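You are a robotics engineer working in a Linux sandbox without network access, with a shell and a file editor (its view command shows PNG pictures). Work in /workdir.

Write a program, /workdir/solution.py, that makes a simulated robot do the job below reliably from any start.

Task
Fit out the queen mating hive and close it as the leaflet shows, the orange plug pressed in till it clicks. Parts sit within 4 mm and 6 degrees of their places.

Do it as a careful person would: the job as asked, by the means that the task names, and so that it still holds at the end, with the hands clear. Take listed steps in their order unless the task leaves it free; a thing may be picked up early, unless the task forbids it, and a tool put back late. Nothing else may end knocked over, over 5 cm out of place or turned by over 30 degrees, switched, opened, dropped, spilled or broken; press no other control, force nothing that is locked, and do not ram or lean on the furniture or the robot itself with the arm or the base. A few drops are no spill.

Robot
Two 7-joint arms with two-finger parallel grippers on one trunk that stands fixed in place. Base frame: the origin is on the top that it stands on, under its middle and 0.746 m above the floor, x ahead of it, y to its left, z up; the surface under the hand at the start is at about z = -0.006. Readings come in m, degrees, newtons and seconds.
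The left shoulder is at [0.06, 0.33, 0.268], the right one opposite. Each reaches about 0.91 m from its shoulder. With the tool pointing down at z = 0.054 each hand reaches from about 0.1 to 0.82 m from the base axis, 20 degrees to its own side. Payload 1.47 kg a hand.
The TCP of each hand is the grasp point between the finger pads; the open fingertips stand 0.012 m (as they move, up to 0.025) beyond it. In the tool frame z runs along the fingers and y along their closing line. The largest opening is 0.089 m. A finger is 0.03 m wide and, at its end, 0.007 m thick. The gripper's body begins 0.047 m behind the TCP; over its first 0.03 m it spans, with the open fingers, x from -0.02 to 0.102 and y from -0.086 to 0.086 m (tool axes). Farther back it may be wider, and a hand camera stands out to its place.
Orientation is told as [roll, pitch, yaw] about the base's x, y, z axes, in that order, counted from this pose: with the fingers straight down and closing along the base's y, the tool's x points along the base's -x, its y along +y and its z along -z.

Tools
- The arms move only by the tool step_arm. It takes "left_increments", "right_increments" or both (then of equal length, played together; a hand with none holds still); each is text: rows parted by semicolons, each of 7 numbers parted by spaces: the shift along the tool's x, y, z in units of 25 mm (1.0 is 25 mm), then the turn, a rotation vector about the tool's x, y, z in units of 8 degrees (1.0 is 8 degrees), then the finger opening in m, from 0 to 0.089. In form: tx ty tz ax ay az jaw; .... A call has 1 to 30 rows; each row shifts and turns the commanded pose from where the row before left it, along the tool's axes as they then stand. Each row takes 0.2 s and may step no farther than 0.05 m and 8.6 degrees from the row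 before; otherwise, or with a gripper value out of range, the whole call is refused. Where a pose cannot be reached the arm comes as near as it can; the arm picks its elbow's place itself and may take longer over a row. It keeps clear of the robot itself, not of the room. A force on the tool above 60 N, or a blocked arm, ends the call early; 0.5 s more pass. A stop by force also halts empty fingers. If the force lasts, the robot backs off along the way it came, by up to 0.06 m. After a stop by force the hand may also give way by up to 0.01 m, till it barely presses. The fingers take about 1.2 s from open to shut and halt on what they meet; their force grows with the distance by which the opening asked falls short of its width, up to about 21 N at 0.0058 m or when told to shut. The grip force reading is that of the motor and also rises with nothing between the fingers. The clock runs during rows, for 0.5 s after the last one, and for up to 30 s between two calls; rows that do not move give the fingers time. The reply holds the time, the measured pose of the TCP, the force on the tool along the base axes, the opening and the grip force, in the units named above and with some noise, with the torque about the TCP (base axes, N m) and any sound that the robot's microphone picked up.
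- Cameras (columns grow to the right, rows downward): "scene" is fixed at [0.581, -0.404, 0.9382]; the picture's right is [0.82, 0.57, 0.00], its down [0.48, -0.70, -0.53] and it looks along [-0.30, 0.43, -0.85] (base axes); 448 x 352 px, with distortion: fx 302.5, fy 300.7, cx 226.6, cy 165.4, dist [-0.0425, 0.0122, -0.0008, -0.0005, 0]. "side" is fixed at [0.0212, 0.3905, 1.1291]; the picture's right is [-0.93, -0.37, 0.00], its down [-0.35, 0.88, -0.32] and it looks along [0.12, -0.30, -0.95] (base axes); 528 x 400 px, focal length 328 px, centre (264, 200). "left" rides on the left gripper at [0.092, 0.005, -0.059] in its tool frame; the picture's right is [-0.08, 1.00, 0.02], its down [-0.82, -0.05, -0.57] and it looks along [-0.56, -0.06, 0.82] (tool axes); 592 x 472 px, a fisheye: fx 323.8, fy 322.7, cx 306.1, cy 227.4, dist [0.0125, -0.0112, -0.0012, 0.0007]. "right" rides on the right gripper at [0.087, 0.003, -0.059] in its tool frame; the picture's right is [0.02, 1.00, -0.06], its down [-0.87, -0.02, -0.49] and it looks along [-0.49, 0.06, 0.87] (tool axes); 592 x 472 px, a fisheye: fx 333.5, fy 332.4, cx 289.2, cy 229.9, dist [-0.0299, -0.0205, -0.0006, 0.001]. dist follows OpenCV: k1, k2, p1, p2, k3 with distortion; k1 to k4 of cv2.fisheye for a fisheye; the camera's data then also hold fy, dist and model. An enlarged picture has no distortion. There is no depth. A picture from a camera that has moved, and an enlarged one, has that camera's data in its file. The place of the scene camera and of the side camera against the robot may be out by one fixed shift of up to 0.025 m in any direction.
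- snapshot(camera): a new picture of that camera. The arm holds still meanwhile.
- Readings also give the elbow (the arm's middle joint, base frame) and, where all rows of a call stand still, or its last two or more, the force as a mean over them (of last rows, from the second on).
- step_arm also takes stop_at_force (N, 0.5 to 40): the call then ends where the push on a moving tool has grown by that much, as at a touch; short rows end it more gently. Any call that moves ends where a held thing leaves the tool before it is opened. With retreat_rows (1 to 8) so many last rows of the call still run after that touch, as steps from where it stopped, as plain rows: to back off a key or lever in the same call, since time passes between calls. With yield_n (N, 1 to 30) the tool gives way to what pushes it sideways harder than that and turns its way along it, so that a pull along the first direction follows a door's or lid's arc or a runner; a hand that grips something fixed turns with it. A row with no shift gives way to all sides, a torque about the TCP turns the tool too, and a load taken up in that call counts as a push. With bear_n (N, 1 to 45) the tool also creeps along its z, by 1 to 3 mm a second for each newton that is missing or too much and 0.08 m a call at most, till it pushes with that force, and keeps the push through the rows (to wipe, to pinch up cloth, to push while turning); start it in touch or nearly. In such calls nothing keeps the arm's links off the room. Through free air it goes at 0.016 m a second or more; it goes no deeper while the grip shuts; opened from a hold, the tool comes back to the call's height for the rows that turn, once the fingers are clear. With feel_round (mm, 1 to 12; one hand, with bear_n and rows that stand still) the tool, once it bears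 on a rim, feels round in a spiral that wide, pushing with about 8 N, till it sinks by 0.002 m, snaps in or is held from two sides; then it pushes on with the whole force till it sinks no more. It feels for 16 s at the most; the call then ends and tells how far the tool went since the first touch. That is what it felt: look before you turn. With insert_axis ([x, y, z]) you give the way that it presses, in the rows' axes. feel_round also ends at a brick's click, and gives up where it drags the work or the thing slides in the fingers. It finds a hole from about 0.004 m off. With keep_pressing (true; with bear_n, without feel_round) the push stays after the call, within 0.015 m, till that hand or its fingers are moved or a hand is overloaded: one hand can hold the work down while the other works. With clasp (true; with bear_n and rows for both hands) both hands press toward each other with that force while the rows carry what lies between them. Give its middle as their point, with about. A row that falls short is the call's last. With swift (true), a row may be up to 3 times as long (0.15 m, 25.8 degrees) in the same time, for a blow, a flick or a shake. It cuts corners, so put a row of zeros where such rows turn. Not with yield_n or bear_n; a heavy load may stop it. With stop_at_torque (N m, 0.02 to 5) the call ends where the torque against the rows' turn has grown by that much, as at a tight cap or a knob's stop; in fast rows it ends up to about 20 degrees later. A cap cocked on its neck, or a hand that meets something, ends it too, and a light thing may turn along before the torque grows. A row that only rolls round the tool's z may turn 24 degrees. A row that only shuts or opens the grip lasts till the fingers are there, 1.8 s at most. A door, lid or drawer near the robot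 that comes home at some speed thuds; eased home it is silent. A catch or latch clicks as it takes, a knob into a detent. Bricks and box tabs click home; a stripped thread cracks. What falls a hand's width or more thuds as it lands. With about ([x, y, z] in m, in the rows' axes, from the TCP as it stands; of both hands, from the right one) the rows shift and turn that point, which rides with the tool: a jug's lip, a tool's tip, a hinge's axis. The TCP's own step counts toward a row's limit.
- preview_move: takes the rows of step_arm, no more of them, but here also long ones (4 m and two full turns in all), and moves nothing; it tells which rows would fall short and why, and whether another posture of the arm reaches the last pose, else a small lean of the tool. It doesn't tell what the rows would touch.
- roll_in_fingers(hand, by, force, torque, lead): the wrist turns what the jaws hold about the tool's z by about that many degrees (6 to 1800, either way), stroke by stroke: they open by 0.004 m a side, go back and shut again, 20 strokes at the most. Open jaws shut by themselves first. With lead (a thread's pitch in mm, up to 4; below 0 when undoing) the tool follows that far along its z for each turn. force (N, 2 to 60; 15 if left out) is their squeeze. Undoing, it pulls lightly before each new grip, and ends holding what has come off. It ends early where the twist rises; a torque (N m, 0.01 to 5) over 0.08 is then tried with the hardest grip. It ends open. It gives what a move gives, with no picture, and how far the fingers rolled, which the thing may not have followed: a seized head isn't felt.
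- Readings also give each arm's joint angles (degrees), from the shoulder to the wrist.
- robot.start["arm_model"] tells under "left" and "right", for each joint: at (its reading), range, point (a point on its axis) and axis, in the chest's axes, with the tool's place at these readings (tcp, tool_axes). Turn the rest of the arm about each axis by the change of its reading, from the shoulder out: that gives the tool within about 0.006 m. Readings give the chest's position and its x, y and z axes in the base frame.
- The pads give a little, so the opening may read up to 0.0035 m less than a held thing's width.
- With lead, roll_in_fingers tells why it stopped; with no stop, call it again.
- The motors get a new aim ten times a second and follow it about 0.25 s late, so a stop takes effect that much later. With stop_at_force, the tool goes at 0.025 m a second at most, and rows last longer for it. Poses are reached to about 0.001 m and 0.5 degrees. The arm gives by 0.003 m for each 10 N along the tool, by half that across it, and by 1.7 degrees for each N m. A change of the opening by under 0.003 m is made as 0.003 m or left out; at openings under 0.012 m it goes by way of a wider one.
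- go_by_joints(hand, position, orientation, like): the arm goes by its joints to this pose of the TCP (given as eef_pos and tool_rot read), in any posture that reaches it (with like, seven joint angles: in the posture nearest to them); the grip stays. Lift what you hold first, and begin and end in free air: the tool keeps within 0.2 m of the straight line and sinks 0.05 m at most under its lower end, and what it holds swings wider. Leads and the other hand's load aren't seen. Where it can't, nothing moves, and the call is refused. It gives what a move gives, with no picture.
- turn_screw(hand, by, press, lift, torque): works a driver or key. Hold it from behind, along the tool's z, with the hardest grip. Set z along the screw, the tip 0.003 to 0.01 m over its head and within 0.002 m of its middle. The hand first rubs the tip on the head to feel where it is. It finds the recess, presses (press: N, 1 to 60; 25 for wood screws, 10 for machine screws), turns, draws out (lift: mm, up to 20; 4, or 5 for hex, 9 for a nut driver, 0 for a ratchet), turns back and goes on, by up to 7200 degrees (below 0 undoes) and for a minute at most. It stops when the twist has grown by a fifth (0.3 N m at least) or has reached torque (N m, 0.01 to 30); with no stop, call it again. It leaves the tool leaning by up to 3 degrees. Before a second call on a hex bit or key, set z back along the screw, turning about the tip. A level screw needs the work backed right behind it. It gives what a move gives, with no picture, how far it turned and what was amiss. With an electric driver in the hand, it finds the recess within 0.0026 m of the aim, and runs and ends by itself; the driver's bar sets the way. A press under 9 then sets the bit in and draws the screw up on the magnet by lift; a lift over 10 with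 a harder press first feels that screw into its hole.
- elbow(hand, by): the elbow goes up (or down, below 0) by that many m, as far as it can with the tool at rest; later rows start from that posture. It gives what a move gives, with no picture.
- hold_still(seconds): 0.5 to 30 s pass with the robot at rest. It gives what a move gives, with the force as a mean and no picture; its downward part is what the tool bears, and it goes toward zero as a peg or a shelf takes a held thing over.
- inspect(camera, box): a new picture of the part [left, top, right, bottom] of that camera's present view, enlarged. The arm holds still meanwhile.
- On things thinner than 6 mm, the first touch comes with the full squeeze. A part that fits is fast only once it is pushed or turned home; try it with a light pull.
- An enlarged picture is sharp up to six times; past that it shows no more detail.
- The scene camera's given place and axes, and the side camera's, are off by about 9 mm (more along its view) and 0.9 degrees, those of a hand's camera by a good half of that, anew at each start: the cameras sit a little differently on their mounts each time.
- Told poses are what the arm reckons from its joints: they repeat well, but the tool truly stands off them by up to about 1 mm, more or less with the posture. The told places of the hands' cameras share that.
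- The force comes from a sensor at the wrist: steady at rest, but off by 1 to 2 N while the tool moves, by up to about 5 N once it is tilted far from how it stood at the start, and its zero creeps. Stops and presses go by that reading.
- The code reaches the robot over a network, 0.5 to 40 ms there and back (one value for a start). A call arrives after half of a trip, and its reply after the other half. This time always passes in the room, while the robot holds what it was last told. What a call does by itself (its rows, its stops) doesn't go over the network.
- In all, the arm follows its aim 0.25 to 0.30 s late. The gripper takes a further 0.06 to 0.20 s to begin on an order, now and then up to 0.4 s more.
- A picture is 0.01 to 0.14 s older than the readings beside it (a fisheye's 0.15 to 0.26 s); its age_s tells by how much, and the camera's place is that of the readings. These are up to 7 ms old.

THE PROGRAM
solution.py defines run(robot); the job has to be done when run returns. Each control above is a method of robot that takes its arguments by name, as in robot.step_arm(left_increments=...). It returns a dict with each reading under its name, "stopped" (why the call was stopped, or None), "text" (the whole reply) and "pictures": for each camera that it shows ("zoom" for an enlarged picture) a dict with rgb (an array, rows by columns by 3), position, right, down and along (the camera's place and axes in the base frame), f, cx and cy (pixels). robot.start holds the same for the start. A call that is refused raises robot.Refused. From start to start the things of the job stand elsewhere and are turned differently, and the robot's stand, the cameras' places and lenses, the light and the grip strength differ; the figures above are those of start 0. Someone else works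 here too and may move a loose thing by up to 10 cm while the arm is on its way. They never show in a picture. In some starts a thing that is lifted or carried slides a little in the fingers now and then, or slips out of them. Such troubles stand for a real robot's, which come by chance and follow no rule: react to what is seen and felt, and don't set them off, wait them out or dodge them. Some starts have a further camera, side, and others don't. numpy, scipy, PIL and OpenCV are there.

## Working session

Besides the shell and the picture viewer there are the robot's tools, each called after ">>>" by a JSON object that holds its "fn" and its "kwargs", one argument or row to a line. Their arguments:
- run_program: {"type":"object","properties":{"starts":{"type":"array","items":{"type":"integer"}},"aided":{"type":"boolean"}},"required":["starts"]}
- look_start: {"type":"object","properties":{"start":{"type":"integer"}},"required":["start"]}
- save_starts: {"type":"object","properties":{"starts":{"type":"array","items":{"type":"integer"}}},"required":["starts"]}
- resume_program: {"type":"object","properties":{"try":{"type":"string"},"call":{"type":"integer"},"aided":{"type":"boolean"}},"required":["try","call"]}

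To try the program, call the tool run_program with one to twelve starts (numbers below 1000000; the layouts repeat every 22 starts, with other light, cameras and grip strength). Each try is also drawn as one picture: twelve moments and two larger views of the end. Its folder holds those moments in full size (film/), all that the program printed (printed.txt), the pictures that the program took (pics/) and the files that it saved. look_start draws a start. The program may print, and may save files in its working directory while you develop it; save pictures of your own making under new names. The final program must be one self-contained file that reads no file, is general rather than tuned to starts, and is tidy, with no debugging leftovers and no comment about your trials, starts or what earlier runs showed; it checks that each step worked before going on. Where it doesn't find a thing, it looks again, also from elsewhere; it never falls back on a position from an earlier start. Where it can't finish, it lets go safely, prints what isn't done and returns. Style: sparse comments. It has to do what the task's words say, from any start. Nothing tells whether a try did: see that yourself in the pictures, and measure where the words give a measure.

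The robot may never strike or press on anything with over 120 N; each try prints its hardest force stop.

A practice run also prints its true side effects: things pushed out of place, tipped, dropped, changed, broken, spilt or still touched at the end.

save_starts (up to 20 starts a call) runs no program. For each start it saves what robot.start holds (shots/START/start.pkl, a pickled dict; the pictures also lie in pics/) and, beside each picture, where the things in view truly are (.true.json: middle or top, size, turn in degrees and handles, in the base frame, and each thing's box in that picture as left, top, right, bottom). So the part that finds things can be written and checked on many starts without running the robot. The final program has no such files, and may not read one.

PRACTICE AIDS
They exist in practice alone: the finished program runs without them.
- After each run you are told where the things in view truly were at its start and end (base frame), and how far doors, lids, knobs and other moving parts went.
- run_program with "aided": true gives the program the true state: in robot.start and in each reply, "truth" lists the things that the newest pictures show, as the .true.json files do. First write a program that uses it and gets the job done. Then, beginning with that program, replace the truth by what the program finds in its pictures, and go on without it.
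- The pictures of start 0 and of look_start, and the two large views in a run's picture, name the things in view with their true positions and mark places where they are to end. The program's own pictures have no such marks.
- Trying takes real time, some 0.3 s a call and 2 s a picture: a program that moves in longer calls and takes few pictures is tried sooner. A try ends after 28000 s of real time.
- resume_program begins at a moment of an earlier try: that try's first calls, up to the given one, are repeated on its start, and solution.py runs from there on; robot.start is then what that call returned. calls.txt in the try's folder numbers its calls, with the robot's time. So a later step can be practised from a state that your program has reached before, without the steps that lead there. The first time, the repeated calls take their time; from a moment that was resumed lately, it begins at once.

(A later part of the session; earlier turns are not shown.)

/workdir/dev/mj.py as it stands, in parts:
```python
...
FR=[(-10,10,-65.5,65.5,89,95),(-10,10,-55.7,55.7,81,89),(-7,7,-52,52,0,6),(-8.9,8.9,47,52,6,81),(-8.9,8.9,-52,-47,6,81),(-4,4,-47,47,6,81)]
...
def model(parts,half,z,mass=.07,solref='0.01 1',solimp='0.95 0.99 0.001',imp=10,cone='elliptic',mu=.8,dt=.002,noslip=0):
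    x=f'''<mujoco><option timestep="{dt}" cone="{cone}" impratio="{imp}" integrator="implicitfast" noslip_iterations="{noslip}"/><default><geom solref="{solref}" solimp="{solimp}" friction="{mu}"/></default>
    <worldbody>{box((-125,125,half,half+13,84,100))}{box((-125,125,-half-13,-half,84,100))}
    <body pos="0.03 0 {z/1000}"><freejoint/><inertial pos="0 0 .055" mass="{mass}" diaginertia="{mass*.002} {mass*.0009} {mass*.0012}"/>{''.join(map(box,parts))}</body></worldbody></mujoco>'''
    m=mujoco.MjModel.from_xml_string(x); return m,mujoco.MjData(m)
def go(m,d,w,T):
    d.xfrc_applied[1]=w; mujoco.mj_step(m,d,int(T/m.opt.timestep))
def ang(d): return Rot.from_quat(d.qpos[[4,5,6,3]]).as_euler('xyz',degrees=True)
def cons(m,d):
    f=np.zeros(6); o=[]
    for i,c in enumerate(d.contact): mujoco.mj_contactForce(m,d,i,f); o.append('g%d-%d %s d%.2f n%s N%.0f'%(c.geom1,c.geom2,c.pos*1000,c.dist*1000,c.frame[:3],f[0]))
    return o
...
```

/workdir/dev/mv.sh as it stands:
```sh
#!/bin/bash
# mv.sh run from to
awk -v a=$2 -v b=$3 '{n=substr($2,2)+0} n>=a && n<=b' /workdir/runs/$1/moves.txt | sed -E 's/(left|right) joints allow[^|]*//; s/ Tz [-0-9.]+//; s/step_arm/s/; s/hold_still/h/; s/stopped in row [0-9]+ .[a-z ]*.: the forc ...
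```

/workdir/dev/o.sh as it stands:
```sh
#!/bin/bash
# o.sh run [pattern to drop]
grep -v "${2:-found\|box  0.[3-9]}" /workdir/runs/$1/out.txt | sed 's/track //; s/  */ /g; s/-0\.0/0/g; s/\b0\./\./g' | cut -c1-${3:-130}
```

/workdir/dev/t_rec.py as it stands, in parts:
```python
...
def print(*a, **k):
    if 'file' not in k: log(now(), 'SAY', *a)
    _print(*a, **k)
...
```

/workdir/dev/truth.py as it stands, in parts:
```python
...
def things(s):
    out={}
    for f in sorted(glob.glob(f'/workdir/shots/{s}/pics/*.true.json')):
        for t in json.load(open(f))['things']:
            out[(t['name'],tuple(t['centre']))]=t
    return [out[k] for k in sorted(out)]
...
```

```bash
cd /workdir && dev/o.sh 027_start94 | sed -n '/STEP 0/,/STEP 1/p;/STEP 2/,$p' | grep -v "refused\|from" | head -30; dev/mv.sh 027_start94 136 151;  dev/mv.sh 027_start94 264 271; echo =====; dev/mv.sh 027_start96 205 211; echo ====; dev/mv.sh 027_start100 1044 1050; dev/mv.sh 027_start100 1243 1260
```

```text
 223 #125 STEP 0 feeder
scale 1.0689 level -6.7
 223 #125 PLAN feeder right to box slant 0/0 drop 0 cost .0 
 226 #128 0 feeder .73 d [-1.3 .1 .0] [.0 0 -.2] err [-.5 1.3 -.6] y-.2 t0/0 
 230 #131 1 feeder .51 d [-.3 -.5 .0] [.0 0 0] err [-.8 .9 -.6] y-.3 t0/0 
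 246 #142 3 feeder held .62 d [.0 .3 -5.9] [.0 -.1 .1] err [-.8 .6 .5] y0.4 t0/0 
 250 #146 5 feeder held .64 d [-.4 -.3 .2] [-.1 .0 -.1] err [-.7 .6 .1] y0.3 t0/0 
 256 #150 CALL FAILED the feeder slipped out of the fingers stopped in row 15 (right hand): the held thing left the tool; the comm
 256 #150 SAY feeder: the feeder slipped out of the fingers
 277 #164 hint feeder .78 [.9 .3 .0] y0.4 t1/0
 277 #164 PLAN feeder left to box slant 1/0 drop 0 cost .0 
 288 #170 7 feeder .81 d [.5 -1.6 0] [-.3 -.5 -.1] err [1.4 -1.3 .0] y0.3 t1/0 
 291 #173 8 feeder .77 d [-.5 .3 .8] [.1 .9 0] err [.9 -1.0 .8] y0.3 t0/0 
 305 #183 10 feeder held .69 d [0 -.1 -.3] [.0 .2 .1] err [.7 -.8 .0] y-.4 t0/0 
 309 #187 12 feeder held .72 d [-.3 .4 .4] [.0 .1 .1] err [.4 -.4 .5] y-.3 t0/0 
 329 #197 14 feeder .81 d [.8 -.5 -.6] [-.1 -.4 -.3] err [.9 -.8 .4] y0.2 t0/0 
 354 #211 SEEK [45, 46, 47] box .59 T feeder .76 [.8 .7 -1.1] F float .11 [-.7 6.8 3.9]
 354 #211 STEP 1 float
 424 #255 STEP 2 float
 424 #255 PLAN float right to box slant 15/15 drop 0 cost .4 
 428 #258 23 float .33 d [-.1 -.1 0] [.0 .0 -.4] err [-.4 .5 -.4] y0.2 t0/0 
 431 #261 24 float .49 d [-.4 -.4 0] [.0 0 -.3] err [-.8 .1 -.4] y-.1 t0/0 
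 444 #270 CALL FAILED the float slipped out of the fingers stopped in row 11 (right hand): the held thing left the tool; the comma
 444 #270 SAY float: the float slipped out of the fingers
 487 #305 SAY float: no grip brings the float to its place
 489 #307 SAY float: no grip brings the float to its place
 490 #309 SAY float: no grip brings the float to its place
 492 #311 SAY float: no grip brings the float to its place
 494 #313 SAY float: no grip brings the float to its place
 496 #315 SAY float: no grip brings the float to its place
 237 #136 r h [528.6 -367.9 102.7] [-0.1 0.6 -0.3] gap 18.9 
 238 #137 r s [528.6 -367.9 102.6] [0.3 0.6 -0.2] gap 8.4 miss [0.0 0.0 -0.1]0.1 
 240 #138 r s [528.3 -368.0 117.8] [0.0 0.1 -1.8] gap 8.4 miss [-0.3 -0.1 0.2]0.1 
 243 #139 r s [528.6 -367.3 293.8] [-0.1 0.2 -1.4] gap 8.4 miss [0.3 0.7 1.2]0.2 
 244 #140 r go_by_joints [433.1 -120.3 292.6] [-0.5 0.5 -1.8] gap 8.4 
 246 #141 r h [433.5 -120.7 292.5] [-0.3 0.4 -1.7] gap 8.4 
 246 #142 r inspect [433.5 -120.7 292.5] [-0.3 0.4 -1.7] gap 8.4 0.93 times; it has an f, cx and cy of its own
 247 #143 r s [434.1 -119.8 275.3] [-0.3 0.0 -1.7] gap 8.4 miss [0.3 0.5 0.0]0.4 
 249 #144 r s [434.2 -121.0 249.9] [-0.2 0.6 -1.4] gap 8.4 miss [0.4 -0.7 -0.4]0.2 
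 250 #145 r h [434.1 -120.8 249.8] [-0.1 0.5 -1.5] gap 8.4 
 250 #146 r snapshot [434.1 -120.8 249.8] [-0.1 0.5 -1.5] gap 8.4 taken
 251 #147 r s [434.0 -120.8 249.8] [-0.2 0.6 -1.6] gap 8.4 miss [0.2 -0.6 -0.1]0.2 
 251 #148 r s [433.7 -119.8 250.8] [-0.1 0.4 -1.4] gap 8.4 miss [-0.1 0.4 0.9]0.7 
 252 #149 r s [433.7 -119.8 250.4] [0.0 0.4 -1.6] gap 8.4 miss [0.0 0.1 0.1]0.4 
 256 #150 r s FAILED the feeder slipped out of the fingers
 256 #151 l s [280.7 645.7 424.7] [0.0 0.1 0.0] gap 59.9 miss [0.0 0.0 0.0]0.0 
 436 #264 r s [264.1 -376.5 106.3] [-0.3 0.2 -0.8] gap 22.7 miss [0.3 0.2 -0.7]0.7 
 437 #265 r s [263.3 -377.2 107.2] [-0.2 0.3 -0.5] gap 22.7 miss [-0.5 -0.5 0.6]0.4 
 438 #266 r s [263.4 -377.1 107.2] [-0.3 0.1 -0.7] gap 22.7 miss [-0.1 -0.1 0.2]0.1 
 438 #267 r h [263.4 -377.1 107.2] [-0.3 0.2 -0.5] gap 22.7 
 440 #268 r s [264.0 -376.2 107.0] [-0.2 0.6 -0.4] gap 12.7 miss [0.6 0.9 -0.2]0.5 
 441 #269 r s [263.9 -376.2 121.7] [-0.2 0.2 -0.6] gap 12.7 miss [-0.1 0.0 -0.3]0.0 
 444 #270 r s FAILED the float slipped out of the fingers
 445 #271 l s [281.0 645.8 425.1] [0.4 -0.1 0.0] gap 59.9 miss [0.0 0.0 0.0]0.0 
=====
 352 #205 r s [148.8 -573.2 149.8] [-0.8 0.0 0.4] gap 22.7 miss [-0.3 -0.1 -0.1]0.1 
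 354 #206 r s [147.4 -568.5 110.3] [-0.9 -0.5 0.2] gap 22.7 miss [-0.0 -0.2 -0.3]0.3 
 355 #207 r h [147.2 -568.6 110.4] [-0.7 -0.3 0.4] gap 22.7 
 357 #208 r s [147.2 -568.6 110.4] [-1.0 -0.3 0.3] gap 12.3 miss [0.0 0.0 0.0]0.0 
 358 #209 r s [147.2 -568.5 125.2] [-0.7 -0.4 0.3] gap 12.3 miss [0.0 0.1 -0.2]0.0 
 360 #210 r s FAILED the float slipped out of the fingers
 360 #211 l s [280.8 646.0 425.1] [-0.3 0.1 -0.4] gap 59.8 miss [0.0 0.0 0.0]0.0 
====
3423 #1044 r s [124.5 36.6 32.4] [0.6 0.0 0.0] gap 29.6 miss [0.1 -0.1 0.9]0.4 
3424 #1045 r s [124.4 36.8 31.1] [0.7 -0.2 0.1] gap 29.6 miss [-0.0 0.1 -0.9]0.5 
3425 #1046 r h [124.4 36.7 31.1] [0.8 -0.2 0.0] gap 29.6 
3426 #1047 r s [124.4 36.7 31.1] [0.8 -0.2 0.2] gap 20.0 miss [0.0 0.0 0.0]0.0 
3429 #1048 r s [123.8 37.0 46.9] [0.6 0.0 -0.8] gap 20.0 miss [-0.6 0.3 0.8]0.0 
3430 #1049 r s FAILED the lid slipped out of the fingers
3432 #1050 l s [280.8 646.3 424.7] [-0.7 -0.5 1.1] gap 59.5 miss [-0.2 1.4 0.0]0.1 
3705 #1243 l h [264.1 150.7 287.5] [-1.0 -0.8 1.1] gap 59.5 
3705 #1244 l inspect [264.1 150.7 287.5] [-1.0 -0.8 1.1] gap 59.5 1.40 times; it has an f, cx and cy of its own
3707 #1245 l go_by_joints [285.0 111.8 342.6] [-1.0 -0.6 1.2] gap 59.5 
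3708 #1246 l go_by_joints [336.8 37.0 340.9] [-0.7 -0.6 1.1] gap 59.5 
3709 #1247 l h [336.7 37.4 340.8] [-0.8 -0.7 1.1] gap 59.5 
3709 #1248 l inspect [336.7 37.4 340.8] [-0.8 -0.7 1.1] gap 59.5 1.41 times; it has an f, cx and cy of its own
3714 #1249 l go_by_joints [488.8 377.9 274.6] [-1.1 -0.6 1.0] gap 59.5 
3715 #1250 l h [488.9 377.6 274.6] [-1.0 -0.7 1.0] gap 59.5 
3715 #1251 l inspect [488.9 377.6 274.6] [-1.0 -0.7 1.0] gap 59.5 1.37 times; it has an f, cx and cy of its own
3717 #1252 l s [490.4 377.2 123.7] [-0.9 -0.5 1.1] gap 59.5 miss [0.9 -0.2 -0.6]0.4 
3718 #1253 l h [490.5 377.2 123.7] [-0.9 -0.6 1.3] gap 59.5 
3718 #1254 l snapshot [490.5 377.2 123.7] [-0.9 -0.6 1.3] gap 59.5 taken
3720 #1255 l s [489.1 377.3 124.9] [-0.9 -0.6 0.9] gap 29.6 miss [-0.4 -0.2 0.6]0.4 
3722 #1256 l s [489.5 377.4 83.8] [-1.1 -0.8 1.1] gap 29.6 miss [-0.0 -0.1 -0.5]0.5 
3724 #1257 l h [489.4 377.4 84.0] [-1.0 -0.8 1.0] gap 29.6 
3725 #1258 l s [489.3 377.4 84.0] [-1.6 -0.9 1.1] gap 22.4 miss [-0.1 0.0 0.0]0.1 
3727 #1259 l s FAILED the roof slipped out of the fingers
3727 #1260 r s [280.2 -645.1 424.3] [1.2 -0.2 0.4] gap 60.1 miss [0.0 0.0 0.0]0.0 
```

```bash
cd /workdir && dev/o.sh 027_start89 | sed -n '/STEP 3/,$p' | head -20; n=$(grep "STEP 3" runs/027_start89/out.txt | sed 's/.*#\([0-9]*\).*/\1/'); dev/mv.sh 027_start89 $((n+25)) 483 | awk 'NR%7==0' | cut -c1-70; cat dev/mj.py; cat dev/tw.py | head -30
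```

```text
 453 #269 STEP 3 excluder
 453 #269 PLAN excluder right to box slant 15/15 drop 9 cost 1.6 
 458 #272 24 excluder .70 d [.3 -.6 -.6] [-.4 -.1 -.1] err [.1 .1 -2.0] y0.1 t0/0 
 461 #275 25 excluder .39 d [-.4 -.9 -.3] [-.9 -.3 0] err [-.4 -.8 -2.4] y0.1 t1/0 
 470 #283 SAY excluder: the excluder is pinched in the stand
 477 #287 PLAN excluder right to box slant 30/30 drop 5 cost 2.7 pull 11.5 at [129 48 129] slant 20
 518 #313 26 excluder .53 d [-.1 .0 .3] [.0 .3 -.1] err [-.5 -.8 -2.1] y-.1 t1/0 
 522 #316 27 excluder .43 d [.0 .0 .9] [0 .3 .0] err [-.4 -.8 -1.2] y0 t1/0 
 937 #399 28 excluder .44 d [.0 .2 -.4] [.1 -.4 0] err [-.3 .3 -1.2] y0.4 t1/1 
 940 #402 29 excluder .48 d [.3 .2 .5] [.1 .1 .1] err [0 .5 -.7] y0.5 t1/1 
1417 #472 SAY excluder: it sticks fast between the stand's rails
1429 #478 SAY Stopped: the excluder could not be put in its place. Not done: excluder, frame, frame, frame, frame, lid, crown boar
1437 #483 END
 507 #300 l s [342.3 -291.7 124.1] [-1.0 3.5 11.7] gap 0.0 miss [0.1 -
 512 #307 l s [342.2 -291.5 124.0] [-0.7 3.7 22.8] gap 0.0 miss [0.1 -
 521 #314 r s [436.0 -330.3 167.7] [-0.5 0.1 0.4] gap 60.0 miss [0.8 0
 528 #321 r s [425.9 -330.8 129.9] [-0.2 0.3 0.5] gap 20.1 miss [0.1 -
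 548 #328 r h [425.7 -330.4 131.1] [1.7 0.3 -7.3] gap 10.8 
 586 #335 r h [425.9 -330.4 133.7] [-2.5 0.5 -6.1] gap 10.5 
 624 #342 r h [426.0 -330.6 136.5] [-0.6 2.8 -8.3] gap 10.5 
 662 #349 r h [425.6 -329.9 139.4] [0.0 -1.7 -9.7] gap 10.5 
 700 #356 r h [425.3 -330.3 141.9] [0.6 0.3 -9.6] gap 10.5 
 738 #363 r h [425.4 -329.9 144.3] [-1.1 1.1 -10.9] gap 10.5 
 784 #370 r s [425.5 -330.0 147.5] [-0.1 -1.9 -10.3] gap 10.5 miss [-0
 832 #377 r h [425.8 -330.2 150.4] [1.7 -0.1 -6.7] gap 10.5 
 870 #384 r h [426.0 -329.9 153.2] [1.1 -0.5 -7.7] gap 10.5 
 908 #391 r h [425.6 -330.2 155.7] [1.2 0.4 -7.8] gap 10.5 
 937 #398 r h [426.8 -330.4 194.9] [-0.3 0.4 -0.1] gap 14.7 
 944 #405 r s [425.6 -330.5 157.7] [-0.3 0.0 0.0] gap 20.7 miss [0.1 0
 964 #412 r h [425.3 -330.5 158.8] [1.3 -0.1 -7.6] gap 10.5 
1002 #419 r h [425.6 -330.5 161.6] [-2.2 0.0 -7.1] gap 10.5 
1040 #426 r h [425.6 -329.8 164.4] [0.7 -0.6 -7.5] gap 10.5 
1078 #433 r h [425.7 -331.0 167.1] [-0.9 0.8 -8.0] gap 10.5 
1116 #440 r h [425.4 -330.5 169.6] [-1.8 -1.9 -9.9] gap 10.5 
1172 #447 r h [425.4 -330.5 171.0] [-1.1 -0.7 -12.5] gap 10.8 
1245 #454 r h [425.4 -330.5 172.0] [-1.9 -1.9 -8.6] gap 10.8 
1301 #461 r h [425.4 -331.2 172.7] [0.2 -2.0 -11.2] gap 10.8 
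1375 #468 r h [425.4 -331.1 172.9] [-0.2 -1.7 -10.9] gap 10.8 
1422 #475 r s [425.7 -330.7 195.1] [0.4 0.1 -0.3] gap 60.0 miss [-0.3 
1435 #482 l go_by_joints [282.3 645.1 425.2] [0.5 0.1 -0.1] gap 59.7 
import mujoco, numpy as np
from scipy.spatial.transform import Rotation as Rot
np.set_printoptions(suppress=True,precision=2,linewidth=160)
def box(b,s=1): b=np.array(b,float)*s/1000; return '<geom type="box" pos="%f %f %f" size="%f %f %f"/>'%(*(b[0::2]+b[1::2])/2,*(b[1::2]-b[0::2])/2)
FR=[(-10,10,-65.5,65.5,89,95),(-10,10,-55.7,55.7,81,89),(-7,7,-52,52,0,6),(-8.9,8.9,47,52,6,81),(-8.9,8.9,-52,-47,6,81),(-4,4,-47,47,6,81)]
EX=[(-5,5,-65.5,65.5,95,101),(-5,5,-56,56,87,95),(-2,2,-56,56,0,87)]
def model(parts,half,z,mass=.07,solref='0.01 1',solimp='0.95 0.99 0.001',imp=10,cone='elliptic',mu=.8,dt=.002,noslip=0):
    x=f'''<mujoco><option timestep="{dt}" cone="{cone}" impratio="{imp}" integrator="implicitfast" noslip_iterations="{noslip}"/><default><geom solref="{solref}" solimp="{solimp}" friction="{mu}"/></default>
    <worldbody>{box((-125,125,half,half+13,84,100))}{box((-125,125,-half-13,-half,84,100))}
    <body pos="0.03 0 {z/1000}"><freejoint/><inertial pos="0 0 .055" mass="{mass}" diaginertia="{mass*.002} {mass*.0009} {mass*.0012}"/>{''.join(map(box,parts))}</body></worldbody></mujoco>'''
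    m=mujoco.MjModel.from_xml_string(x); return m,mujoco.MjData(m)
def go(m,d,w,T):
    d.xfrc_applied[1]=w; mujoco.mj_step(m,d,int(T/m.opt.timestep))
def ang(d): return Rot.from_quat(d.qpos[[4,5,6,3]]).as_euler('xyz',degrees=True)
def cons(m,d):
    f=np.zeros(6); o=[]
    for i,c in enumerate(d.contact): mujoco.mj_contactForce(m,d,i,f); o.append('g%d-%d %s d%.2f n%s N%.0f'%(c.geom1,c.geom2,c.pos*1000,c.dist*1000,c.frame[:3],f[0]))
    return o
if __name__=='__main__':
  for kw in (dict(),dict(solref='0.02 1',solimp='0.9 0.95 0.001'),dict(solref='0.004 1'),dict(solref='0.004 1',imp=1),dict(cone='pyramidal',imp=1,solref='0.004 1')):
    print(kw)
    m,d=model(EX,56-2,30,.05,**kw); go(m,d,0,1); z=d.qpos[2]; go(m,d,[0,0,10.5,0,0,0],5); print('  creep',(d.qpos[2]-z)*1000/50,len(d.contact),cons(m,d)[:1],ang(d))
    m,d=model(FR,52-1.55,19,**kw); go(m,d,0,1); r=[]
    for T in (1,2,4,6,8,10.5): go(m,d,[0,0,0,0,0,T],5); r.append(ang(d)[2])
    print('  twist',np.array(r))
import sys,re
# tw.py run from to: compact hold_still lines
out=[]
for l in open(f'/workdir/runs/{sys.argv[1]}/moves.txt'):
    w=l.split()
    if int(sys.argv[2])<=int(w[1][1:])<=int(sys.argv[3]) and w[3]=='hold_still':
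        V=re.findall(r'\[([-0-9. ]+)\]',l); out.append('%s z%s F%s g%s T%s'%(w[2],V[0].split()[2],','.join('%.0f'%float(x) for x in V[1].split()),w[w.index('gap')+1],w[w.index('Tz')+1]))
print(' | '.join(out[::int(sys.argv[4])]))
```

```bash
cd /workdir && cat dev/truth.py | head -30; cat dev/r2.py; sed -n 1,60p dev/rlib.py; ls shots | tr '\n' ' '
```

```text
import json,glob,pickle,os
def things(s):
    out={}
    for f in sorted(glob.glob(f'/workdir/shots/{s}/pics/*.true.json')):
        for t in json.load(open(f))['things']:
            out[(t['name'],tuple(t['centre']))]=t
    return [out[k] for k in sorted(out)]
def start(s): return pickle.load(open(f'/workdir/shots/{s}/start.pkl','rb'))
from rlib import *
# r2.py run size ids: crops, raw and overlaid
r=Rec(sys.argv[1]); A=[];B=[]
for k in sys.argv[3:]:
    c=r.case(int(k)); f=fit(*c); v=c[1][0]; z=max(2,int(260/np.ptp(v.pixels(f.outline()),axis=0).max()))
    A.append(draw(v,[],z,mask=False,crop=f)); B.append(draw(v,[f],z,crop=f)); print(k,'%.2f'%f.score,end='; ')
sheet(A+B,len(A),int(sys.argv[2]))
from vlib import *
import solution,glob,builtins
print=builtins.print
class Rec:
    def __init__(s,name):
        s.path=glob.glob(f'/workdir/runs/{name}')[0]; R=pickle.load(open(s.path+'/rec.pkl','rb')); s.R=R; s.fits=R['fits']; s.cache={}
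        s.B=restore(Fake(dict(R['views'][0]['rd'])),R['state'])
    def view(s,i):
        if i not in s.cache:
            if len(s.cache)>25: s.cache.clear()
            d=s.R['views'][i]; s.B.arms[0].readings.update(d['rd']); a=s.B.arms[d['side']=='right']
            v=View(a.camera,dict(d['lens'],rgb=cv2.imdecode(d['png'],1)),np.vstack([b for a in s.B.arms for b in a.balls(a.joints,a.gap)])); v.truth=d['truth']; v.tool=a.pose; v.id=i; s.cache[i]=v
        return s.cache[i]
    def case(s,k):
        t,ids,spread,others,frame,held=s.fits[k]
        return unpack(t),[s.view(i) for i in ids],spread,[unpack(o) for o in others],frame
def sheet(ims,cols,size,f='a.jpg'):
    ims=[cv2.resize(im,(size,size*im.shape[0]//im.shape[1]),interpolation=cv2.INTER_AREA) for im in ims]; h=max(i.shape[0] for i in ims)
    ims=[np.pad(i,((0,h-i.shape[0]),(0,0),(0,0))) for i in ims]; ims+=[0*ims[0]]*(-len(ims)%cols)
    cv2.imwrite('/workdir/view/'+f,np.vstack([np.hstack(ims[i:i+cols]) for i in range(0,len(ims),cols)])[...,::-1])
def surveys(pat='*'):
    for f in sorted(glob.glob(f'/workdir/runs/{pat}/state0.pkl')):
        try: r=Rec(f.split('/')[-2])
        except Exception: continue
        r.S=pickle.load(open(f,'rb')); r.name=f.split('/')[-2]; r.ids=[i for i,d in enumerate(r.R['views']) if d['n']<=r.S['n']]
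        T={}
        for i in r.ids:
            for u in r.R['views'][i]['truth']: T[(u['name'],*np.round(u['centre'],2))]=u
        r.T=list(T.values()); r.things=[unpack(p) for p in r.S['things']]
        yield r
0 1 10 11 12 13 14 15 16 17 18 19 2 20 21 22 23 24 25 26 27 28 29 3 30 31 32 33 34 35 36 37 38 39 4 5 6 7 8 9 
```

```bash
cd /workdir/dev && cat > /tmp/p.py <<'EOF'
import sys; sys.path.insert(0,'/workdir/dev')
from truth import *
import numpy as np
for s in range(22):
    T=things(s)+(things(s+22) if s+22<40 else [])
    g=lambda n:[t for t in T if n in t['name']]
    try:
        st=g('frame stand')[0]; sc=max(g('hive roof')[0]['size'])/0.2596; W=sorted(st['size'])[1]
        print(s,'s %.3f W %.3f pE %.2f pF %.2f'%(sc,W,56*sc-727*W/2,52*sc-727*W/2),'size',st['size'],'dz',[round((f['foot_top_z'][1]-st['foot_top_z'][1])*1000) for f in g('comb frame')[:4]],'yaw',[round((f['yaw']-st['yaw']+45)%90-45) for f in g('comb frame')[:4]])
    except Exception as e: print(s,e)
EOF
python3 /tmp/p.py; python3 r2.py 027_start89 500 28 29; grep "excluder held" ../runs/027_start99/out.txt | head -3
```

```text
0 s 1.021 W 0.153 pE 1.55 pF -2.53 size [0.277, 0.153, 0.097] dz [15, 15, 15, 15] yaw [13, 0, 0, 0]
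1 s 1.055 W 0.154 pE 3.13 pF -1.09 size [0.278, 0.154, 0.103] dz [16, 16, 16, 16] yaw [-9, 0, -13, -1]
2 s 0.951 W 0.156 pE -3.42 pF -7.23 size [0.275, 0.156, 0.101] dz [7, 7, 7, 7] yaw [17, 0, 4, 0]
3 s 1.086 W 0.153 pE 5.22 pF 0.87 size [0.277, 0.153, 0.096] dz [22, 22, 22, 22] yaw [0, 0, 0, 0]
4 s 0.971 W 0.153 pE -1.25 pF -5.14 size [0.28, 0.153, 0.097] dz [7, 7, 7, 7] yaw [11, 0, 15, 0]
5 s 1.040 W 0.157 pE 1.17 pF -2.99 size [0.281, 0.157, 0.104] dz [11, 11, 11, 11] yaw [0, 0, 0, 0]
6 s 1.075 W 0.157 pE 3.12 pF -1.18 size [0.264, 0.157, 0.098] dz [16, 16, 16, 16] yaw [3, 0, 0, 0]
7 s 0.944 W 0.152 pE -2.40 pF -6.18 size [0.282, 0.152, 0.097] dz [7, 7, 7, 7] yaw [8, -2, 3, 7]
8 s 1.052 W 0.156 pE 2.18 pF -2.02 size [0.268, 0.156, 0.099] dz [15, 15, 15, 15] yaw [2, 5, 0, 0]
9 s 0.959 W 0.156 pE -2.99 pF -6.83 size [0.273, 0.156, 0.099] dz [6, 6, 6, 6] yaw [0, 0, 12, 0]
10 s 0.955 W 0.152 pE -1.75 pF -5.58 size [0.275, 0.152, 0.097] dz [7, 7, 7, 7] yaw [17, 0, 9, -1]
11 s 1.013 W 0.152 pE 1.48 pF -2.57 size [0.264, 0.152, 0.103] dz [9, 9, 9, 9] yaw [0, 0, 0, 0]
12 s 1.017 W 0.153 pE 1.33 pF -2.73 size [0.278, 0.153, 0.101] dz [11, 11, 11, 11] yaw [0, 0, 0, 0]
13 s 1.086 W 0.157 pE 3.76 pF -0.58 size [0.281, 0.157, 0.1] dz [16, 16, 16, 16] yaw [-5, -1, -1, 6]
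14 s 1.052 W 0.149 pE 4.73 pF 0.52 size [0.282, 0.149, 0.103] dz [16, 16, 16, 16] yaw [0, 0, 0, 0]
15 s 0.967 W 0.149 pE -0.02 pF -3.88 size [0.284, 0.149, 0.098] dz [7, 7, 7, 7] yaw [0, 0, 0, -15]
16 s 1.067 W 0.148 pE 5.96 pF 1.69 size [0.272, 0.148, 0.103] dz [16, 16, 16, 16] yaw [0, 0, 0, 0]
17 s 1.063 W 0.149 pE 5.38 pF 1.12 size [0.272, 0.149, 0.102] dz [15, 15, 15, 15] yaw [0, 0, 0, 0]
18 s 1.040 W 0.159 pE 0.45 pF -3.71 size [0.272, 0.159, 0.1] dz [8, 8, 8, 8] yaw [0, 0, 0, 0]
19 s 1.082 W 0.150 pE 6.09 pF 1.76 size [0.272, 0.15, 0.1] dz [18, 18, 18, 18] yaw [0, 0, 0, 0]
20 s 0.990 W 0.155 pE -0.90 pF -4.86 size [0.266, 0.155, 0.104] dz [7, 7, 7, 7] yaw [0, 0, -6, -17]
21 s 1.040 W 0.154 pE 2.26 pF -1.90 size [0.265, 0.154, 0.102] dz [15, 15, 16, 16] yaw [4, 1, 0, 0]
28 0.44; 29 0.47; 3344 #784   track 35 excluder held 0.27 d [-0.1 0.5 -0.0] [0.7 -0.0 -0.1] err [-1.3 -0.2 -2.4] y0.3 t1/1 
3348 #788   track 37 excluder held 0.28 d [0.1 -0.0 0.1] [0.1 0.0 -0.1] err [-1.4 -0.3 -2.6] y-0.2 t0/1 
3366 #799   track 39 excluder held 0.35 d [-0.0 -0.1 0.0] [-0.1 0.0 0.1] err [-1.7 -0.5 -3.2] y0.3 t0/1 
```

View /workdir/runs/027_start89/film.png

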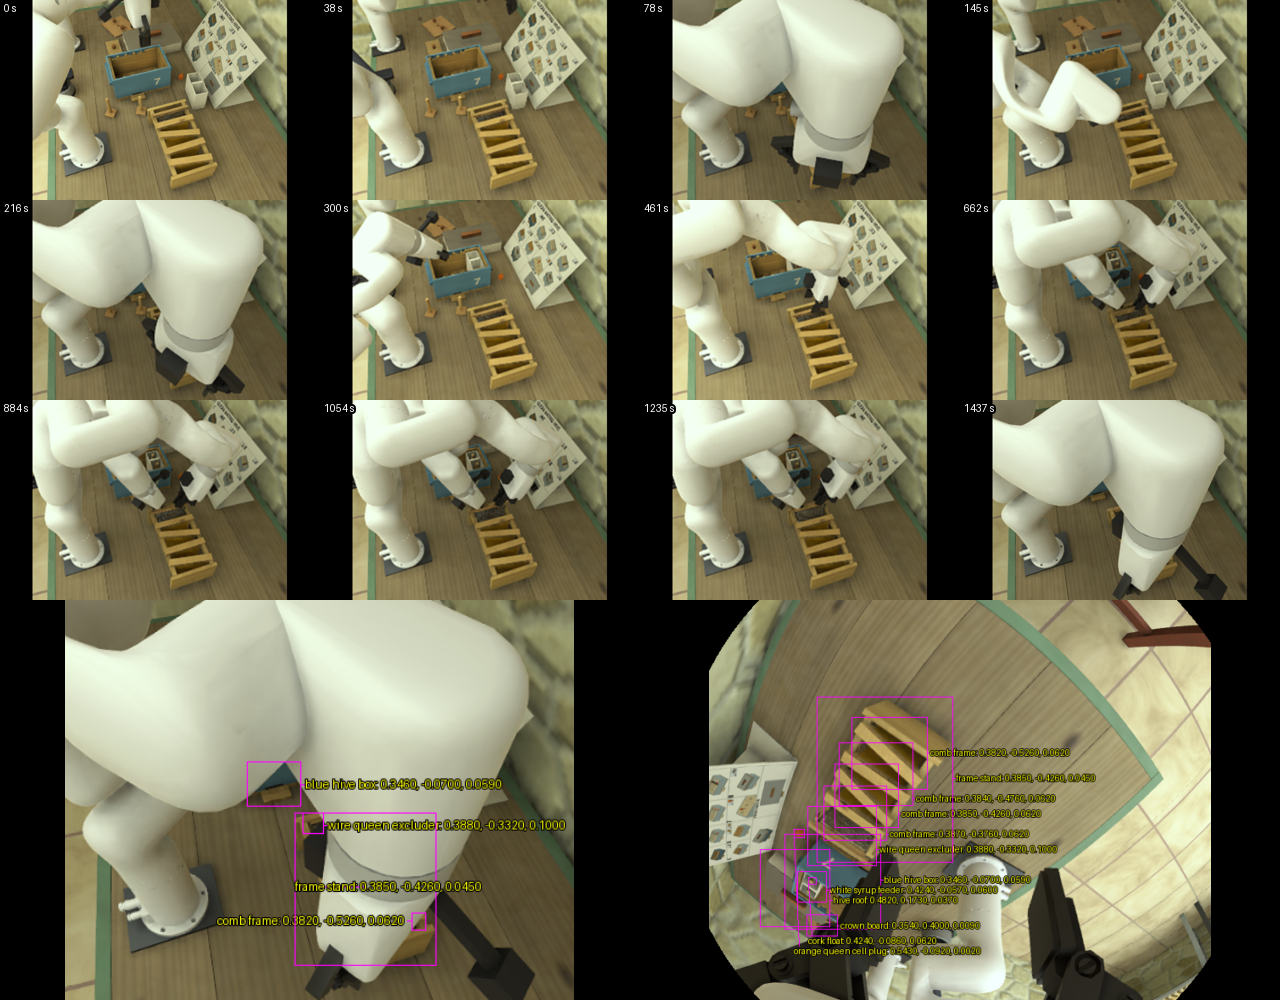

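```bash
cd /workdir && dev/o.sh 027_start101 | sed -n '/STEP 3/,$p' | grep -v SEEK | head -48; for s in 93 99 100 101 106 109; do echo $s $(sed -n '/STEP 3/,/STEP 4/p' runs/027_start$s/out.txt | grep "track.*excluder  " | awk '{print $1}' | tr '\n' ' '); done
```

```text
 414 #245 STEP 3 excluder
 414 #245 PLAN excluder left to box slant 0/0 drop 7 cost 1.8 
 419 #248 24 excluder .62 d [.0 -.2 -1.0] [-.1 .0 .0] err [-.5 -.6 -1.6] y0 t0/0 
 422 #251 25 excluder .54 d [-.6 -.8 -.1] [-.7 .3 .0] err [-1.2 -1.4 -1.7] y0 t1/0 
 433 #261 SAY excluder: the excluder is pinched in the stand
 440 #265 PLAN excluder right to box slant 15/15 drop 6 cost 2.3 pull 12.0 at [-62 -56 130] slant 40
 481 #289 26 excluder .50 d [.5 .5 -.7] [.1 .2 -.2] err [-.6 -.9 -2.4] y-.2 t1/0 
 484 #292 27 excluder .39 d [-.6 0 .4] [-.1 .2 0] err [-1.3 -.9 -2.0] y-.2 t1/0 
1528 #435 28 excluder .47 d [1.4 -1.1 -.6] [-1.1 -.5 0] err [-.7 -1.2 -.5] y-.1 t2/1 
1531 #438 29 excluder .44 d [.2 .0 .1] [-.1 -.1 .2] err [-.5 -1.2 -.3] y0.1 t2/1 
2584 #581 30 excluder .50 d [-.2 -.9 -.1] [-.7 .9 .3] err [-1.1 -.5 1.5] y-.5 t2/2 
2586 #584 31 excluder .51 d [-.2 -.4 -1.4] [-.3 -.4 .1] err [-1.2 -.9 .1] y-.5 t3/2 
3127 #663 32 excluder .07 d [.1 -1.5 -.2] [2.1 -.3 -.5] err [-6.1 4.1 76.9] y-23.2 t0/9 NOT SEEN
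3127 #663 SAY excluder: the excluder is not where it was
3162 #683 33 stand .56 d [-6.2 5.5 .0] [0 0 -5.3] err [.3 -.5 -.4] y-.4 t0/0 
3162 #683 hint excluder .07 [-1.6 19.2 8.3] y-35.8 t7/9
3162 #683 hint excluder .16 [-8.7 15.4 29.3] y-28.5 t5/9
3162 #683 hint excluder .10 [4.9 .5 66.9] y-29.8 t2/9
3162 #683 hint excluder .09 [-8.4 -3.0 86.7] y-25.0 t2/9
3201 #706 PLAN excluder left to box slant 15/15 drop 6 cost 2.4 pull 12.0 at [18 -67 128] slant 55
3239 #726 34 excluder .44 d [.3 -.3 0] [.0 .0 -.1] err [-2.6 7.9 -.9] y-.1 t0/10 
3242 #729 35 excluder .47 d [.5 .2 0] [.0 0 0] err [-2.1 8.1 -.9] y-.1 t0/10 
3284 #755 37 excluder held .35 d [.0 .1 -.2] [.0 0 -.1] err [-.3 -.5 .2] y-.4 t0/1 
3288 #759 39 excluder held .35 d [.0 0 -.2] [.0 0 0] err [.0 -.1 .8] y-.4 t0/1 
3301 #766 41 excluder held .64 d [.0 -.1 -.1] [.0 0 .1] err [-.5 .5 -.7] y-.1 t0/1 
3312 #775 43 excluder .66 d [-.1 .0 1.2] [1.2 -.1 .1] err [.2 -.6 -.6] y-.2 t1/0 
3322 #786 STEP 4 frame
3322 #786 PLAN frame right to box slant 0/0 drop 2 cost .2 
3332 #791 44 frame .67 d [-.7 .1 -.9] [.1 .0 -.5] err [-.2 -.5 -1.5] y0.1 t0/0 
3334 #794 45 frame .65 d [-.2 .2 .4] [.1 .4 .0] err [-.3 -.3 -1.1] y0.1 t0/0 
3363 #818 47 frame held .38 d [0 .1 0] [0 .0 -.2] err [1.0 -1.0 -.5] y-.4 t0/1 
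3368 #822 49 frame held .35 d [.0 .0 -.1] [.0 .0 0] err [.7 -1.5 -.8] y-.4 t0/1 
3379 #827 51 frame held .60 d [.1 .0 .1] [0 .0 -.1] err [1.2 -1.1 -1.5] y-.5 t0/1 
3389 #836 53 frame .78 d [.1 -.1 .5] [-.1 .1 .1] err [.3 -.5 -1.1] y-.2 t0/0 
3408 #850 STEP 5 frame
3408 #850 PLAN frame left to box slant 0/0 drop 0 cost .1 
3412 #854 54 frame .69 d [-.9 .3 -1.4] [-.1 -.1 1.0] err [-.2 -.2 -1.8] y0.4 t0/0 
3415 #857 55 frame .65 d [-.2 .0 .7] [.0 .4 .0] err [-.4 -.2 -1.1] y0.5 t0/0 
3419 #859 SAY frame: the frame is not free to be taken
3445 #875 56 stand .67 d [-.8 .0 .0] [0 0 -.1] err [-.5 -.5 -.4] y-.4 t0/0 
3445 #875 hint frame .52 [.3 -.2 -.6] y0.5 t0/0
3445 #875 hint frame .52 [.3 -.2 -.6] y0.5 t0/0
3445 #875 hint frame .52 [.3 -.2 -.5] y0.5 t0/0
3445 #875 hint frame .33 [-4.5 .8 -.4] y0.5 t0/0
3445 #875 PLAN frame left to box slant 0/0 drop 0 cost .1 
3453 #880 57 frame .68 d [-.7 .3 -1.3] [-.1 .0 -.1] err [-.4 .1 -1.9] y0.4 t0/0 
3457 #883 58 frame .65 d [-.2 -.1 .7] [.1 .4 .1] err [-.6 -.1 -1.1] y0.5 t0/0 
3461 #885 SAY frame: the frame is not free to be taken
93 440 443 504 508 934 936 1344 1347 1766 1768 1890 1892 2043
99 504 508 576 580 1420 1423 2217 2219 2995 2998 3377
100 438 441 506 510 972 975 1432 1435 1885 1887 2150
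101 419 422 481 484 1528 1531 2584 2586 3127 3239 3242 3312
106 339 342 398 401 571 574 755 757 922 925 1087
109 359 362 419 423 973 976 1519 1522 2051 2053 2122 2125 2189 2191 2367
```

View /workdir/view/a.jpg

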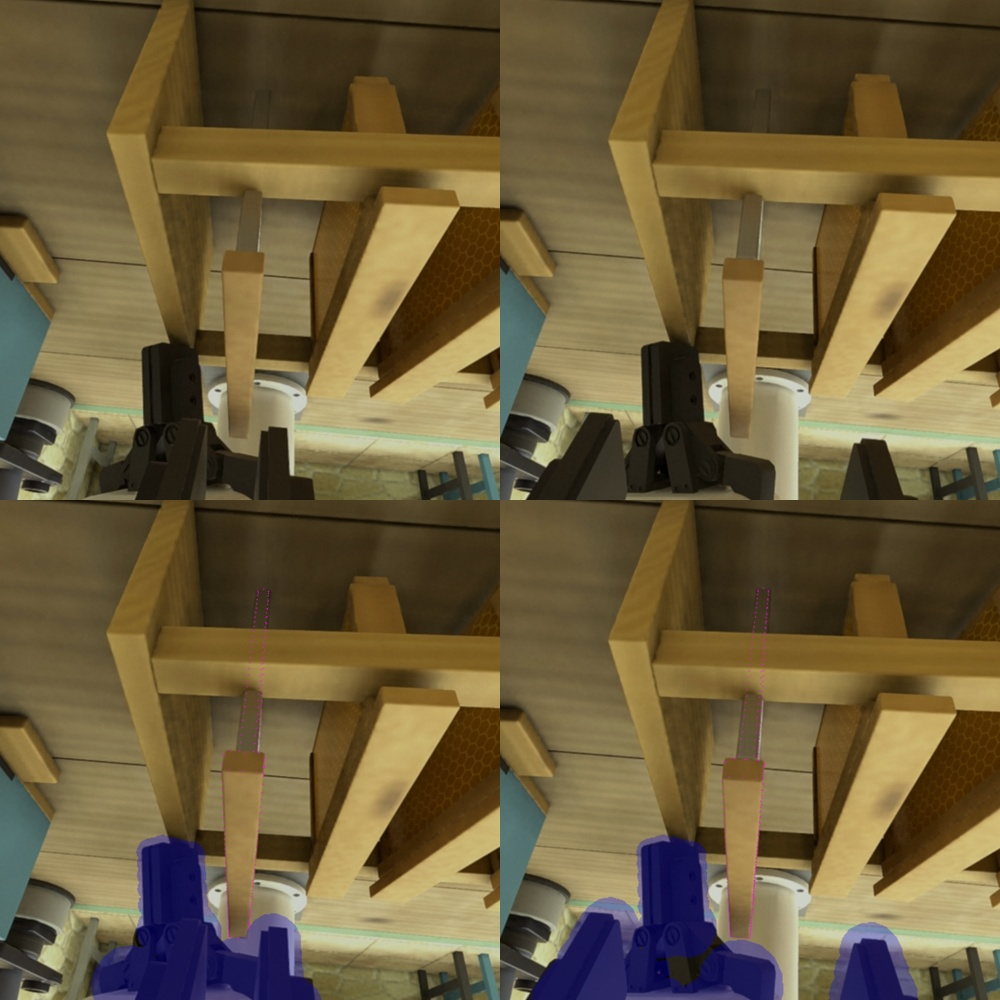

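```bash
cd /workdir && dev/mv.sh 027_start101 654 662; dev/mv.sh 027_start101 857 860; echo; dev/o.sh 027_start109 | sed -n '/STEP 3/,/STEP 4/p' | grep -v SEEK | sed -n '13,32p' | cut -c1-100; echo; dev/o.sh 027_start102 | sed -n '/STEP 3/,$p' | grep -v "SEEK\|hint" | cut -c1-110; echo; dev/o.sh 027_start104 | sed -n '/STEP 3/,$p' | grep -v "SEEK\|hint" | cut -c1-110
```

```text
3070 #654 r h [410.8 -113.7 190.9] [1.3 -1.0 -11.6] gap 10.8 
3081 #655 r h [410.8 -113.3 191.2] [1.2 -0.9 -10.5] gap 10.8 
3091 #656 r h [410.8 -113.3 191.5] [1.1 -0.7 -9.5] gap 10.8 
3102 #657 r h [410.9 -113.3 191.7] [1.0 -0.6 -8.7] gap 10.8 
3112 #658 r h [411.1 -113.4 192.2] [1.2 -0.5 -8.1] gap 10.8 
3123 #659 r h [411.4 -113.3 194.7] [0.9 -0.4 0.0] gap 0.0 
3124 #660 r s [411.3 -113.3 194.9] [0.9 -0.5 0.0] gap 14.9 miss [-0.1 0.0 0.2]0.1 
3126 #661 r s [411.5 -113.7 229.3] [1.1 -0.3 0.2] gap 14.9 miss [0.2 -0.4 -0.6]0.1 
3127 #662 r h [411.5 -113.5 229.4] [1.2 -0.3 0.3] gap 14.9 
3415 #857 l inspect [349.2 -243.0 159.9] [0.0 -0.7 1.4] gap 60.5 1.37 times; it has an f, cx and cy of its own
3416 #858 l s [350.6 -244.3 160.2] [0.2 -0.8 1.5] gap 31.2 miss [0.6 -0.8 -0.4]0.3 
3419 #859 l s [349.5 -243.5 123.9] [-0.1 -0.4 2.6] gap 31.7 miss [-0.4 -0.1 3.3]0.3 TOUCH
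3420 #860 r s [281.4 -645.8 424.9] [0.3 -0.3 0.6] gap 60.0 miss [0.0 0.0 0.0]0.0 

2051 #552 32 excluder .50 d [-.3 -.3 -.4] [0 0 .0] err [-1.3 .1 -2.5] y0.3 t3/2 
2053 #555 33 excluder .34 d [1.9 .0 -.8] [.0 .4 .0] err [.6 .1 -3.3] y0.3 t3/2 NOT SEEN
2053 #555 SAY excluder: the excluder is not where it was
2085 #575 34 stand .68 d [.0 .3 .0] [0 0 -.3] err [.4 -.3 -.7] y0.0 t0/0 
2085 #575 hint excluder .23 [.2 2.8 -89.2] y0.3 t2/2
2085 #575 hint excluder .26 [2.6 8.1 -41.6] y0.4 t8/2
2085 #575 hint excluder .71 [.9 -.5 -.6] y0.1 t2/2
2085 #575 hint excluder .36 [2.3 4.2 -.3] y0.2 t7/2
2085 #575 PLAN excluder right to box slant 2/0 drop 5 cost 1.8 pull 12.0 at [-136 -48 130] slant 40
2122 #601 35 excluder .40 d [-.1 -.4 -2.3] [.3 -.6 .1] err [-.2 -.9 -2.9] y0.3 t3/2 
2125 #604 36 excluder .34 d [-.1 1.0 -1.0] [.5 -.5 0] err [-.3 .1 -3.8] y0.3 t3/2 NOT SEEN
2125 #604 SAY excluder: the excluder is not where it was
2152 #621 37 stand .67 d [-3.1 -1.9 .0] [0 0 1.4] err [.3 -1.1 -.7] y-.5 t0/0 
2152 #621 hint excluder .28 [-1.8 5.6 -84.8] y-.5 t4/3
2152 #621 hint excluder .30 [5.2 5.0 -29.3] y-.5 t8/3
2152 #621 hint excluder .71 [.5 -.3 -.9] y-.4 t3/3
2152 #621 hint excluder .30 [1.9 4.6 -.5] y-.5 t9/3
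2152 #621 PLAN excluder right to box slant 15/15 drop 8 cost 2.0 pull 12.0 at [-139 50 124] slant 70
2189 #647 38 excluder .70 d [-.4 -1.1 -.6] [-.6 -.3 .1] err [.2 -1.4 -1.5] y-.3 t3/3 
2191 #650 39 excluder .65 d [.3 -.1 .3] [-.1 .8 0] err [.5 -1.5 -1.2] y-.4 t3/3 

 414 #256 STEP 3 excluder
 414 #256 PLAN excluder right to box slant 0/0 drop 6 cost 1.6 
 420 #260 26 excluder .62 d [-.7 -.8 -.5] [-.9 -.2 .1] err [-1.2 -1.1 -1.5] y0 t1/0 
 423 #263 27 excluder .34 d [-.8 -.5 -2.2] [-.4 -.2 0] err [-2.0 -1.5 -3.8] y0 t1/0 NOT SEEN
 423 #263 SAY excluder: the excluder is not where it was
 443 #277 28 stand .69 d [-.1 .1 .0] [0 0 0] err [-.6 -.1 -1.3] y-.1 t0/0 
 443 #277 PLAN excluder right to box slant 0/0 drop 6 cost 1.6 
 451 #282 29 excluder .61 d [-.8 -.8 -.2] [-.8 .1 .0] err [-1.2 -1.3 -1.7] y0.0 t1/0 
 454 #285 30 excluder .34 d [-.8 -.3 -2.2] [-.3 -.2 0] err [-2.0 -1.6 -3.8] y0 t1/0 NOT SEEN
 454 #285 SAY excluder: the excluder is not where it was
 472 #299 31 stand .71 d [.1 0 .0] [0 0 .0] err [-.6 -.1 -1.3] y-.1 t0/0 
 472 #299 PLAN excluder right to box slant 5/0 drop 6 cost 1.6 
 482 #304 32 excluder .75 d [-.5 .6 -.1] [.5 .2 -.2] err [-.4 -4.4 -1.3] y-.1 t4/0 
 486 #307 33 excluder .41 d [.5 -1.7 -2.0] [-1.4 .0 .0] err [.1 -6.1 -3.3] y-.1 t6/0 
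 496 #317 SAY excluder: the excluder is pinched in the stand
 504 #321 PLAN excluder right to box slant 6/0 drop 6 cost 1.9 pull 10.7 at [-75 -62 126] slant 0
 546 #346 34 excluder .42 d [-.2 .9 -.4] [.8 -.2 .1] err [0 -4.2 -3.8] y0 t5/1 
 550 #349 35 excluder .42 d [.5 -.9 -.6] [-1.0 .0 .0] err [.4 -5.1 -4.3] y0.0 t6/1 
 717 #388 SAY excluder: stopped in row 1 (right hand): the held thing left the tool; the commanded pose is now
 726 #392 PLAN excluder right to box slant 6/0 drop 6 cost 1.9 pull 10.8 at [-75 -62 126] slant 0
 764 #417 36 excluder .05 d [-3.4 -2.3 0] [.9 -1.4 -.1] err [2.5 -2.6 18.9] y-24.1 t5/4 NOT SEEN
 764 #417 SAY excluder: the excluder is not where it was
 788 #432 37 stand .65 d [-.4 -.5 .0] [0 0 -.2] err [.0 -.6 -1.3] y-.3 t0/0 
 918 #512 SAY Stopped: the excluder could not be put in its place. Not done: excluder, frame, frame, frame, fr
 925 #516 END

 562 #341 STEP 3 excluder
 562 #341 PLAN excluder right to box slant 15/15 drop 9 cost 1.6 
 571 #346 24 excluder .61 d [-.4 -.2 -1.7] [-.1 -.2 .1] err [.6 .0 -.5] y-.2 t0/0 
 574 #349 25 excluder .53 d [-.9 .7 -1.1] [.3 .3 -.1] err [-.3 .7 -1.6] y-.2 t1/0 
 585 #357 SAY excluder: the excluder is pinched in the stand
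 592 #361 PLAN excluder left to box slant 15/15 drop 9 cost 1.9 pull 10.6 at [75 -62 125] slant 0
 630 #386 26 excluder .64 d [-.1 .8 .5] [-.2 -.6 -.2] err [-1.4 1.5 -1.2] y-.4 t1/0 
 634 #389 27 excluder .57 d [1.3 -.8 .3] [-1.0 .1 .1] err [-.1 .7 -.8] y-.4 t1/0 
 840 #437 SAY excluder: the excluder is pinched in the stand
 851 #443 SAY Stopped: the excluder could not be put in its place. Not done: excluder, frame, frame, frame, fr
 860 #448 END
```

```bash
cd /workdir/dev && cat mj2.py; cat > mj3.py <<'EOF'
from mj import *
print(mujoco.__version__)
for p in (.25,.6,.85,1.2,1.5):
    m,d=model(FR,52-p,19,solref='0.004 1'); go(m,d,0,1); r=[]
    if p==.6: print(*cons(m,d),sep='\n')
    for T in (1,2,4,6,8,10.5,13): go(m,d,[0,0,0,0,0,T],10); r.append(ang(d)[2])
    print(p,'twist',np.array(r))
EOF
python3 mj3.py
```

```text
from mj import *
kw=dict(solref='0.005 1')
m,d=model(FR,52-1.55,19,**kw); go(m,d,0,1); print(*cons(m,d),sep='\n'); go(m,d,[0,0,0,0,0,6],20); print(ang(d)); print(*cons(m,d),sep='\n')
for p in (.2,.75,1.55):
  for z in (19,50):
    m,d=model(FR,52-p,z,**kw); go(m,d,0,1); r=[]
    for T in (.5,1,2,3,4,6,8,10,14): 
        go(m,d,[0,0,.7,0,0,T],15); r.append(ang(d)[2])
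        if abs(r[-1])>12: break
    print(p,z,np.array(r))
for p in (.8,1.5,3,4.5,5.8):
    m,d=model(EX,56-p,13,.05,**kw); go(m,d,0,1); r=[]
    for T in (.1,.25,.5,.75,1,1.5,2,3): 
        go(m,d,[0,0,.5,0,0,T],20); r.append(ang(d)[2])
        if abs(r[-1])>12: break
    print('ex',p,np.array(r))
3.10.0
0.25 twist [0.86 1.69 3.47 5.72 0.53 1.4  0.73]
g0-3 [ 40.   51.4 100. ] d-0.00 n[0. 0. 1.] N0
g0-3 [ 20.   51.4 100. ] d-0.00 n[0. 0. 1.] N0
g0-3 [ 40.   55.7 100. ] d-0.00 n[0. 0. 1.] N0
g0-3 [ 20.   55.7 100. ] d-0.00 n[0. 0. 1.] N0
g0-5 [38.9 51.7 84. ] d-0.60 n[ 0. -1.  0.] N112
g0-5 [21.1 51.7 84. ] d-0.60 n[ 0. -1.  0.] N112
g0-5 [ 38.9  51.7 100. ] d-0.60 n[ 0. -1.  0.] N112
g0-5 [ 21.1  51.7 100. ] d-0.60 n[ 0. -1.  0.] N112
g1-3 [ 40.  -51.4 100. ] d-0.00 n[0. 0. 1.] N0
g1-3 [ 20.  -51.4 100. ] d-0.00 n[0. 0. 1.] N0
g1-3 [ 40.  -55.7 100. ] d-0.00 n[0. 0. 1.] N0
g1-3 [ 20.  -55.7 100. ] d-0.00 n[0. 0. 1.] N0
g1-6 [ 21.1 -51.7  84. ] d-0.60 n[0. 1. 0.] N112
g1-6 [ 38.9 -51.7  84. ] d-0.60 n[0. 1. 0.] N112
g1-6 [ 21.1 -51.7 100. ] d-0.60 n[0. 1. 0.] N112
g1-6 [ 38.9 -51.7 100. ] d-0.60 n[0. 1. 0.] N112
0.6 twist [ 0.2   0.41  0.82  1.27  1.78  2.73 10.23]
0.85 twist [0.11 0.22 0.46 0.74 1.11 1.81 3.33]
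1.2 twist [0.52 1.27 1.9  2.23 2.55 3.04 3.94]
1.5 twist [0.73 2.11 3.51 3.8  4.09 4.6  6.5 ]
```

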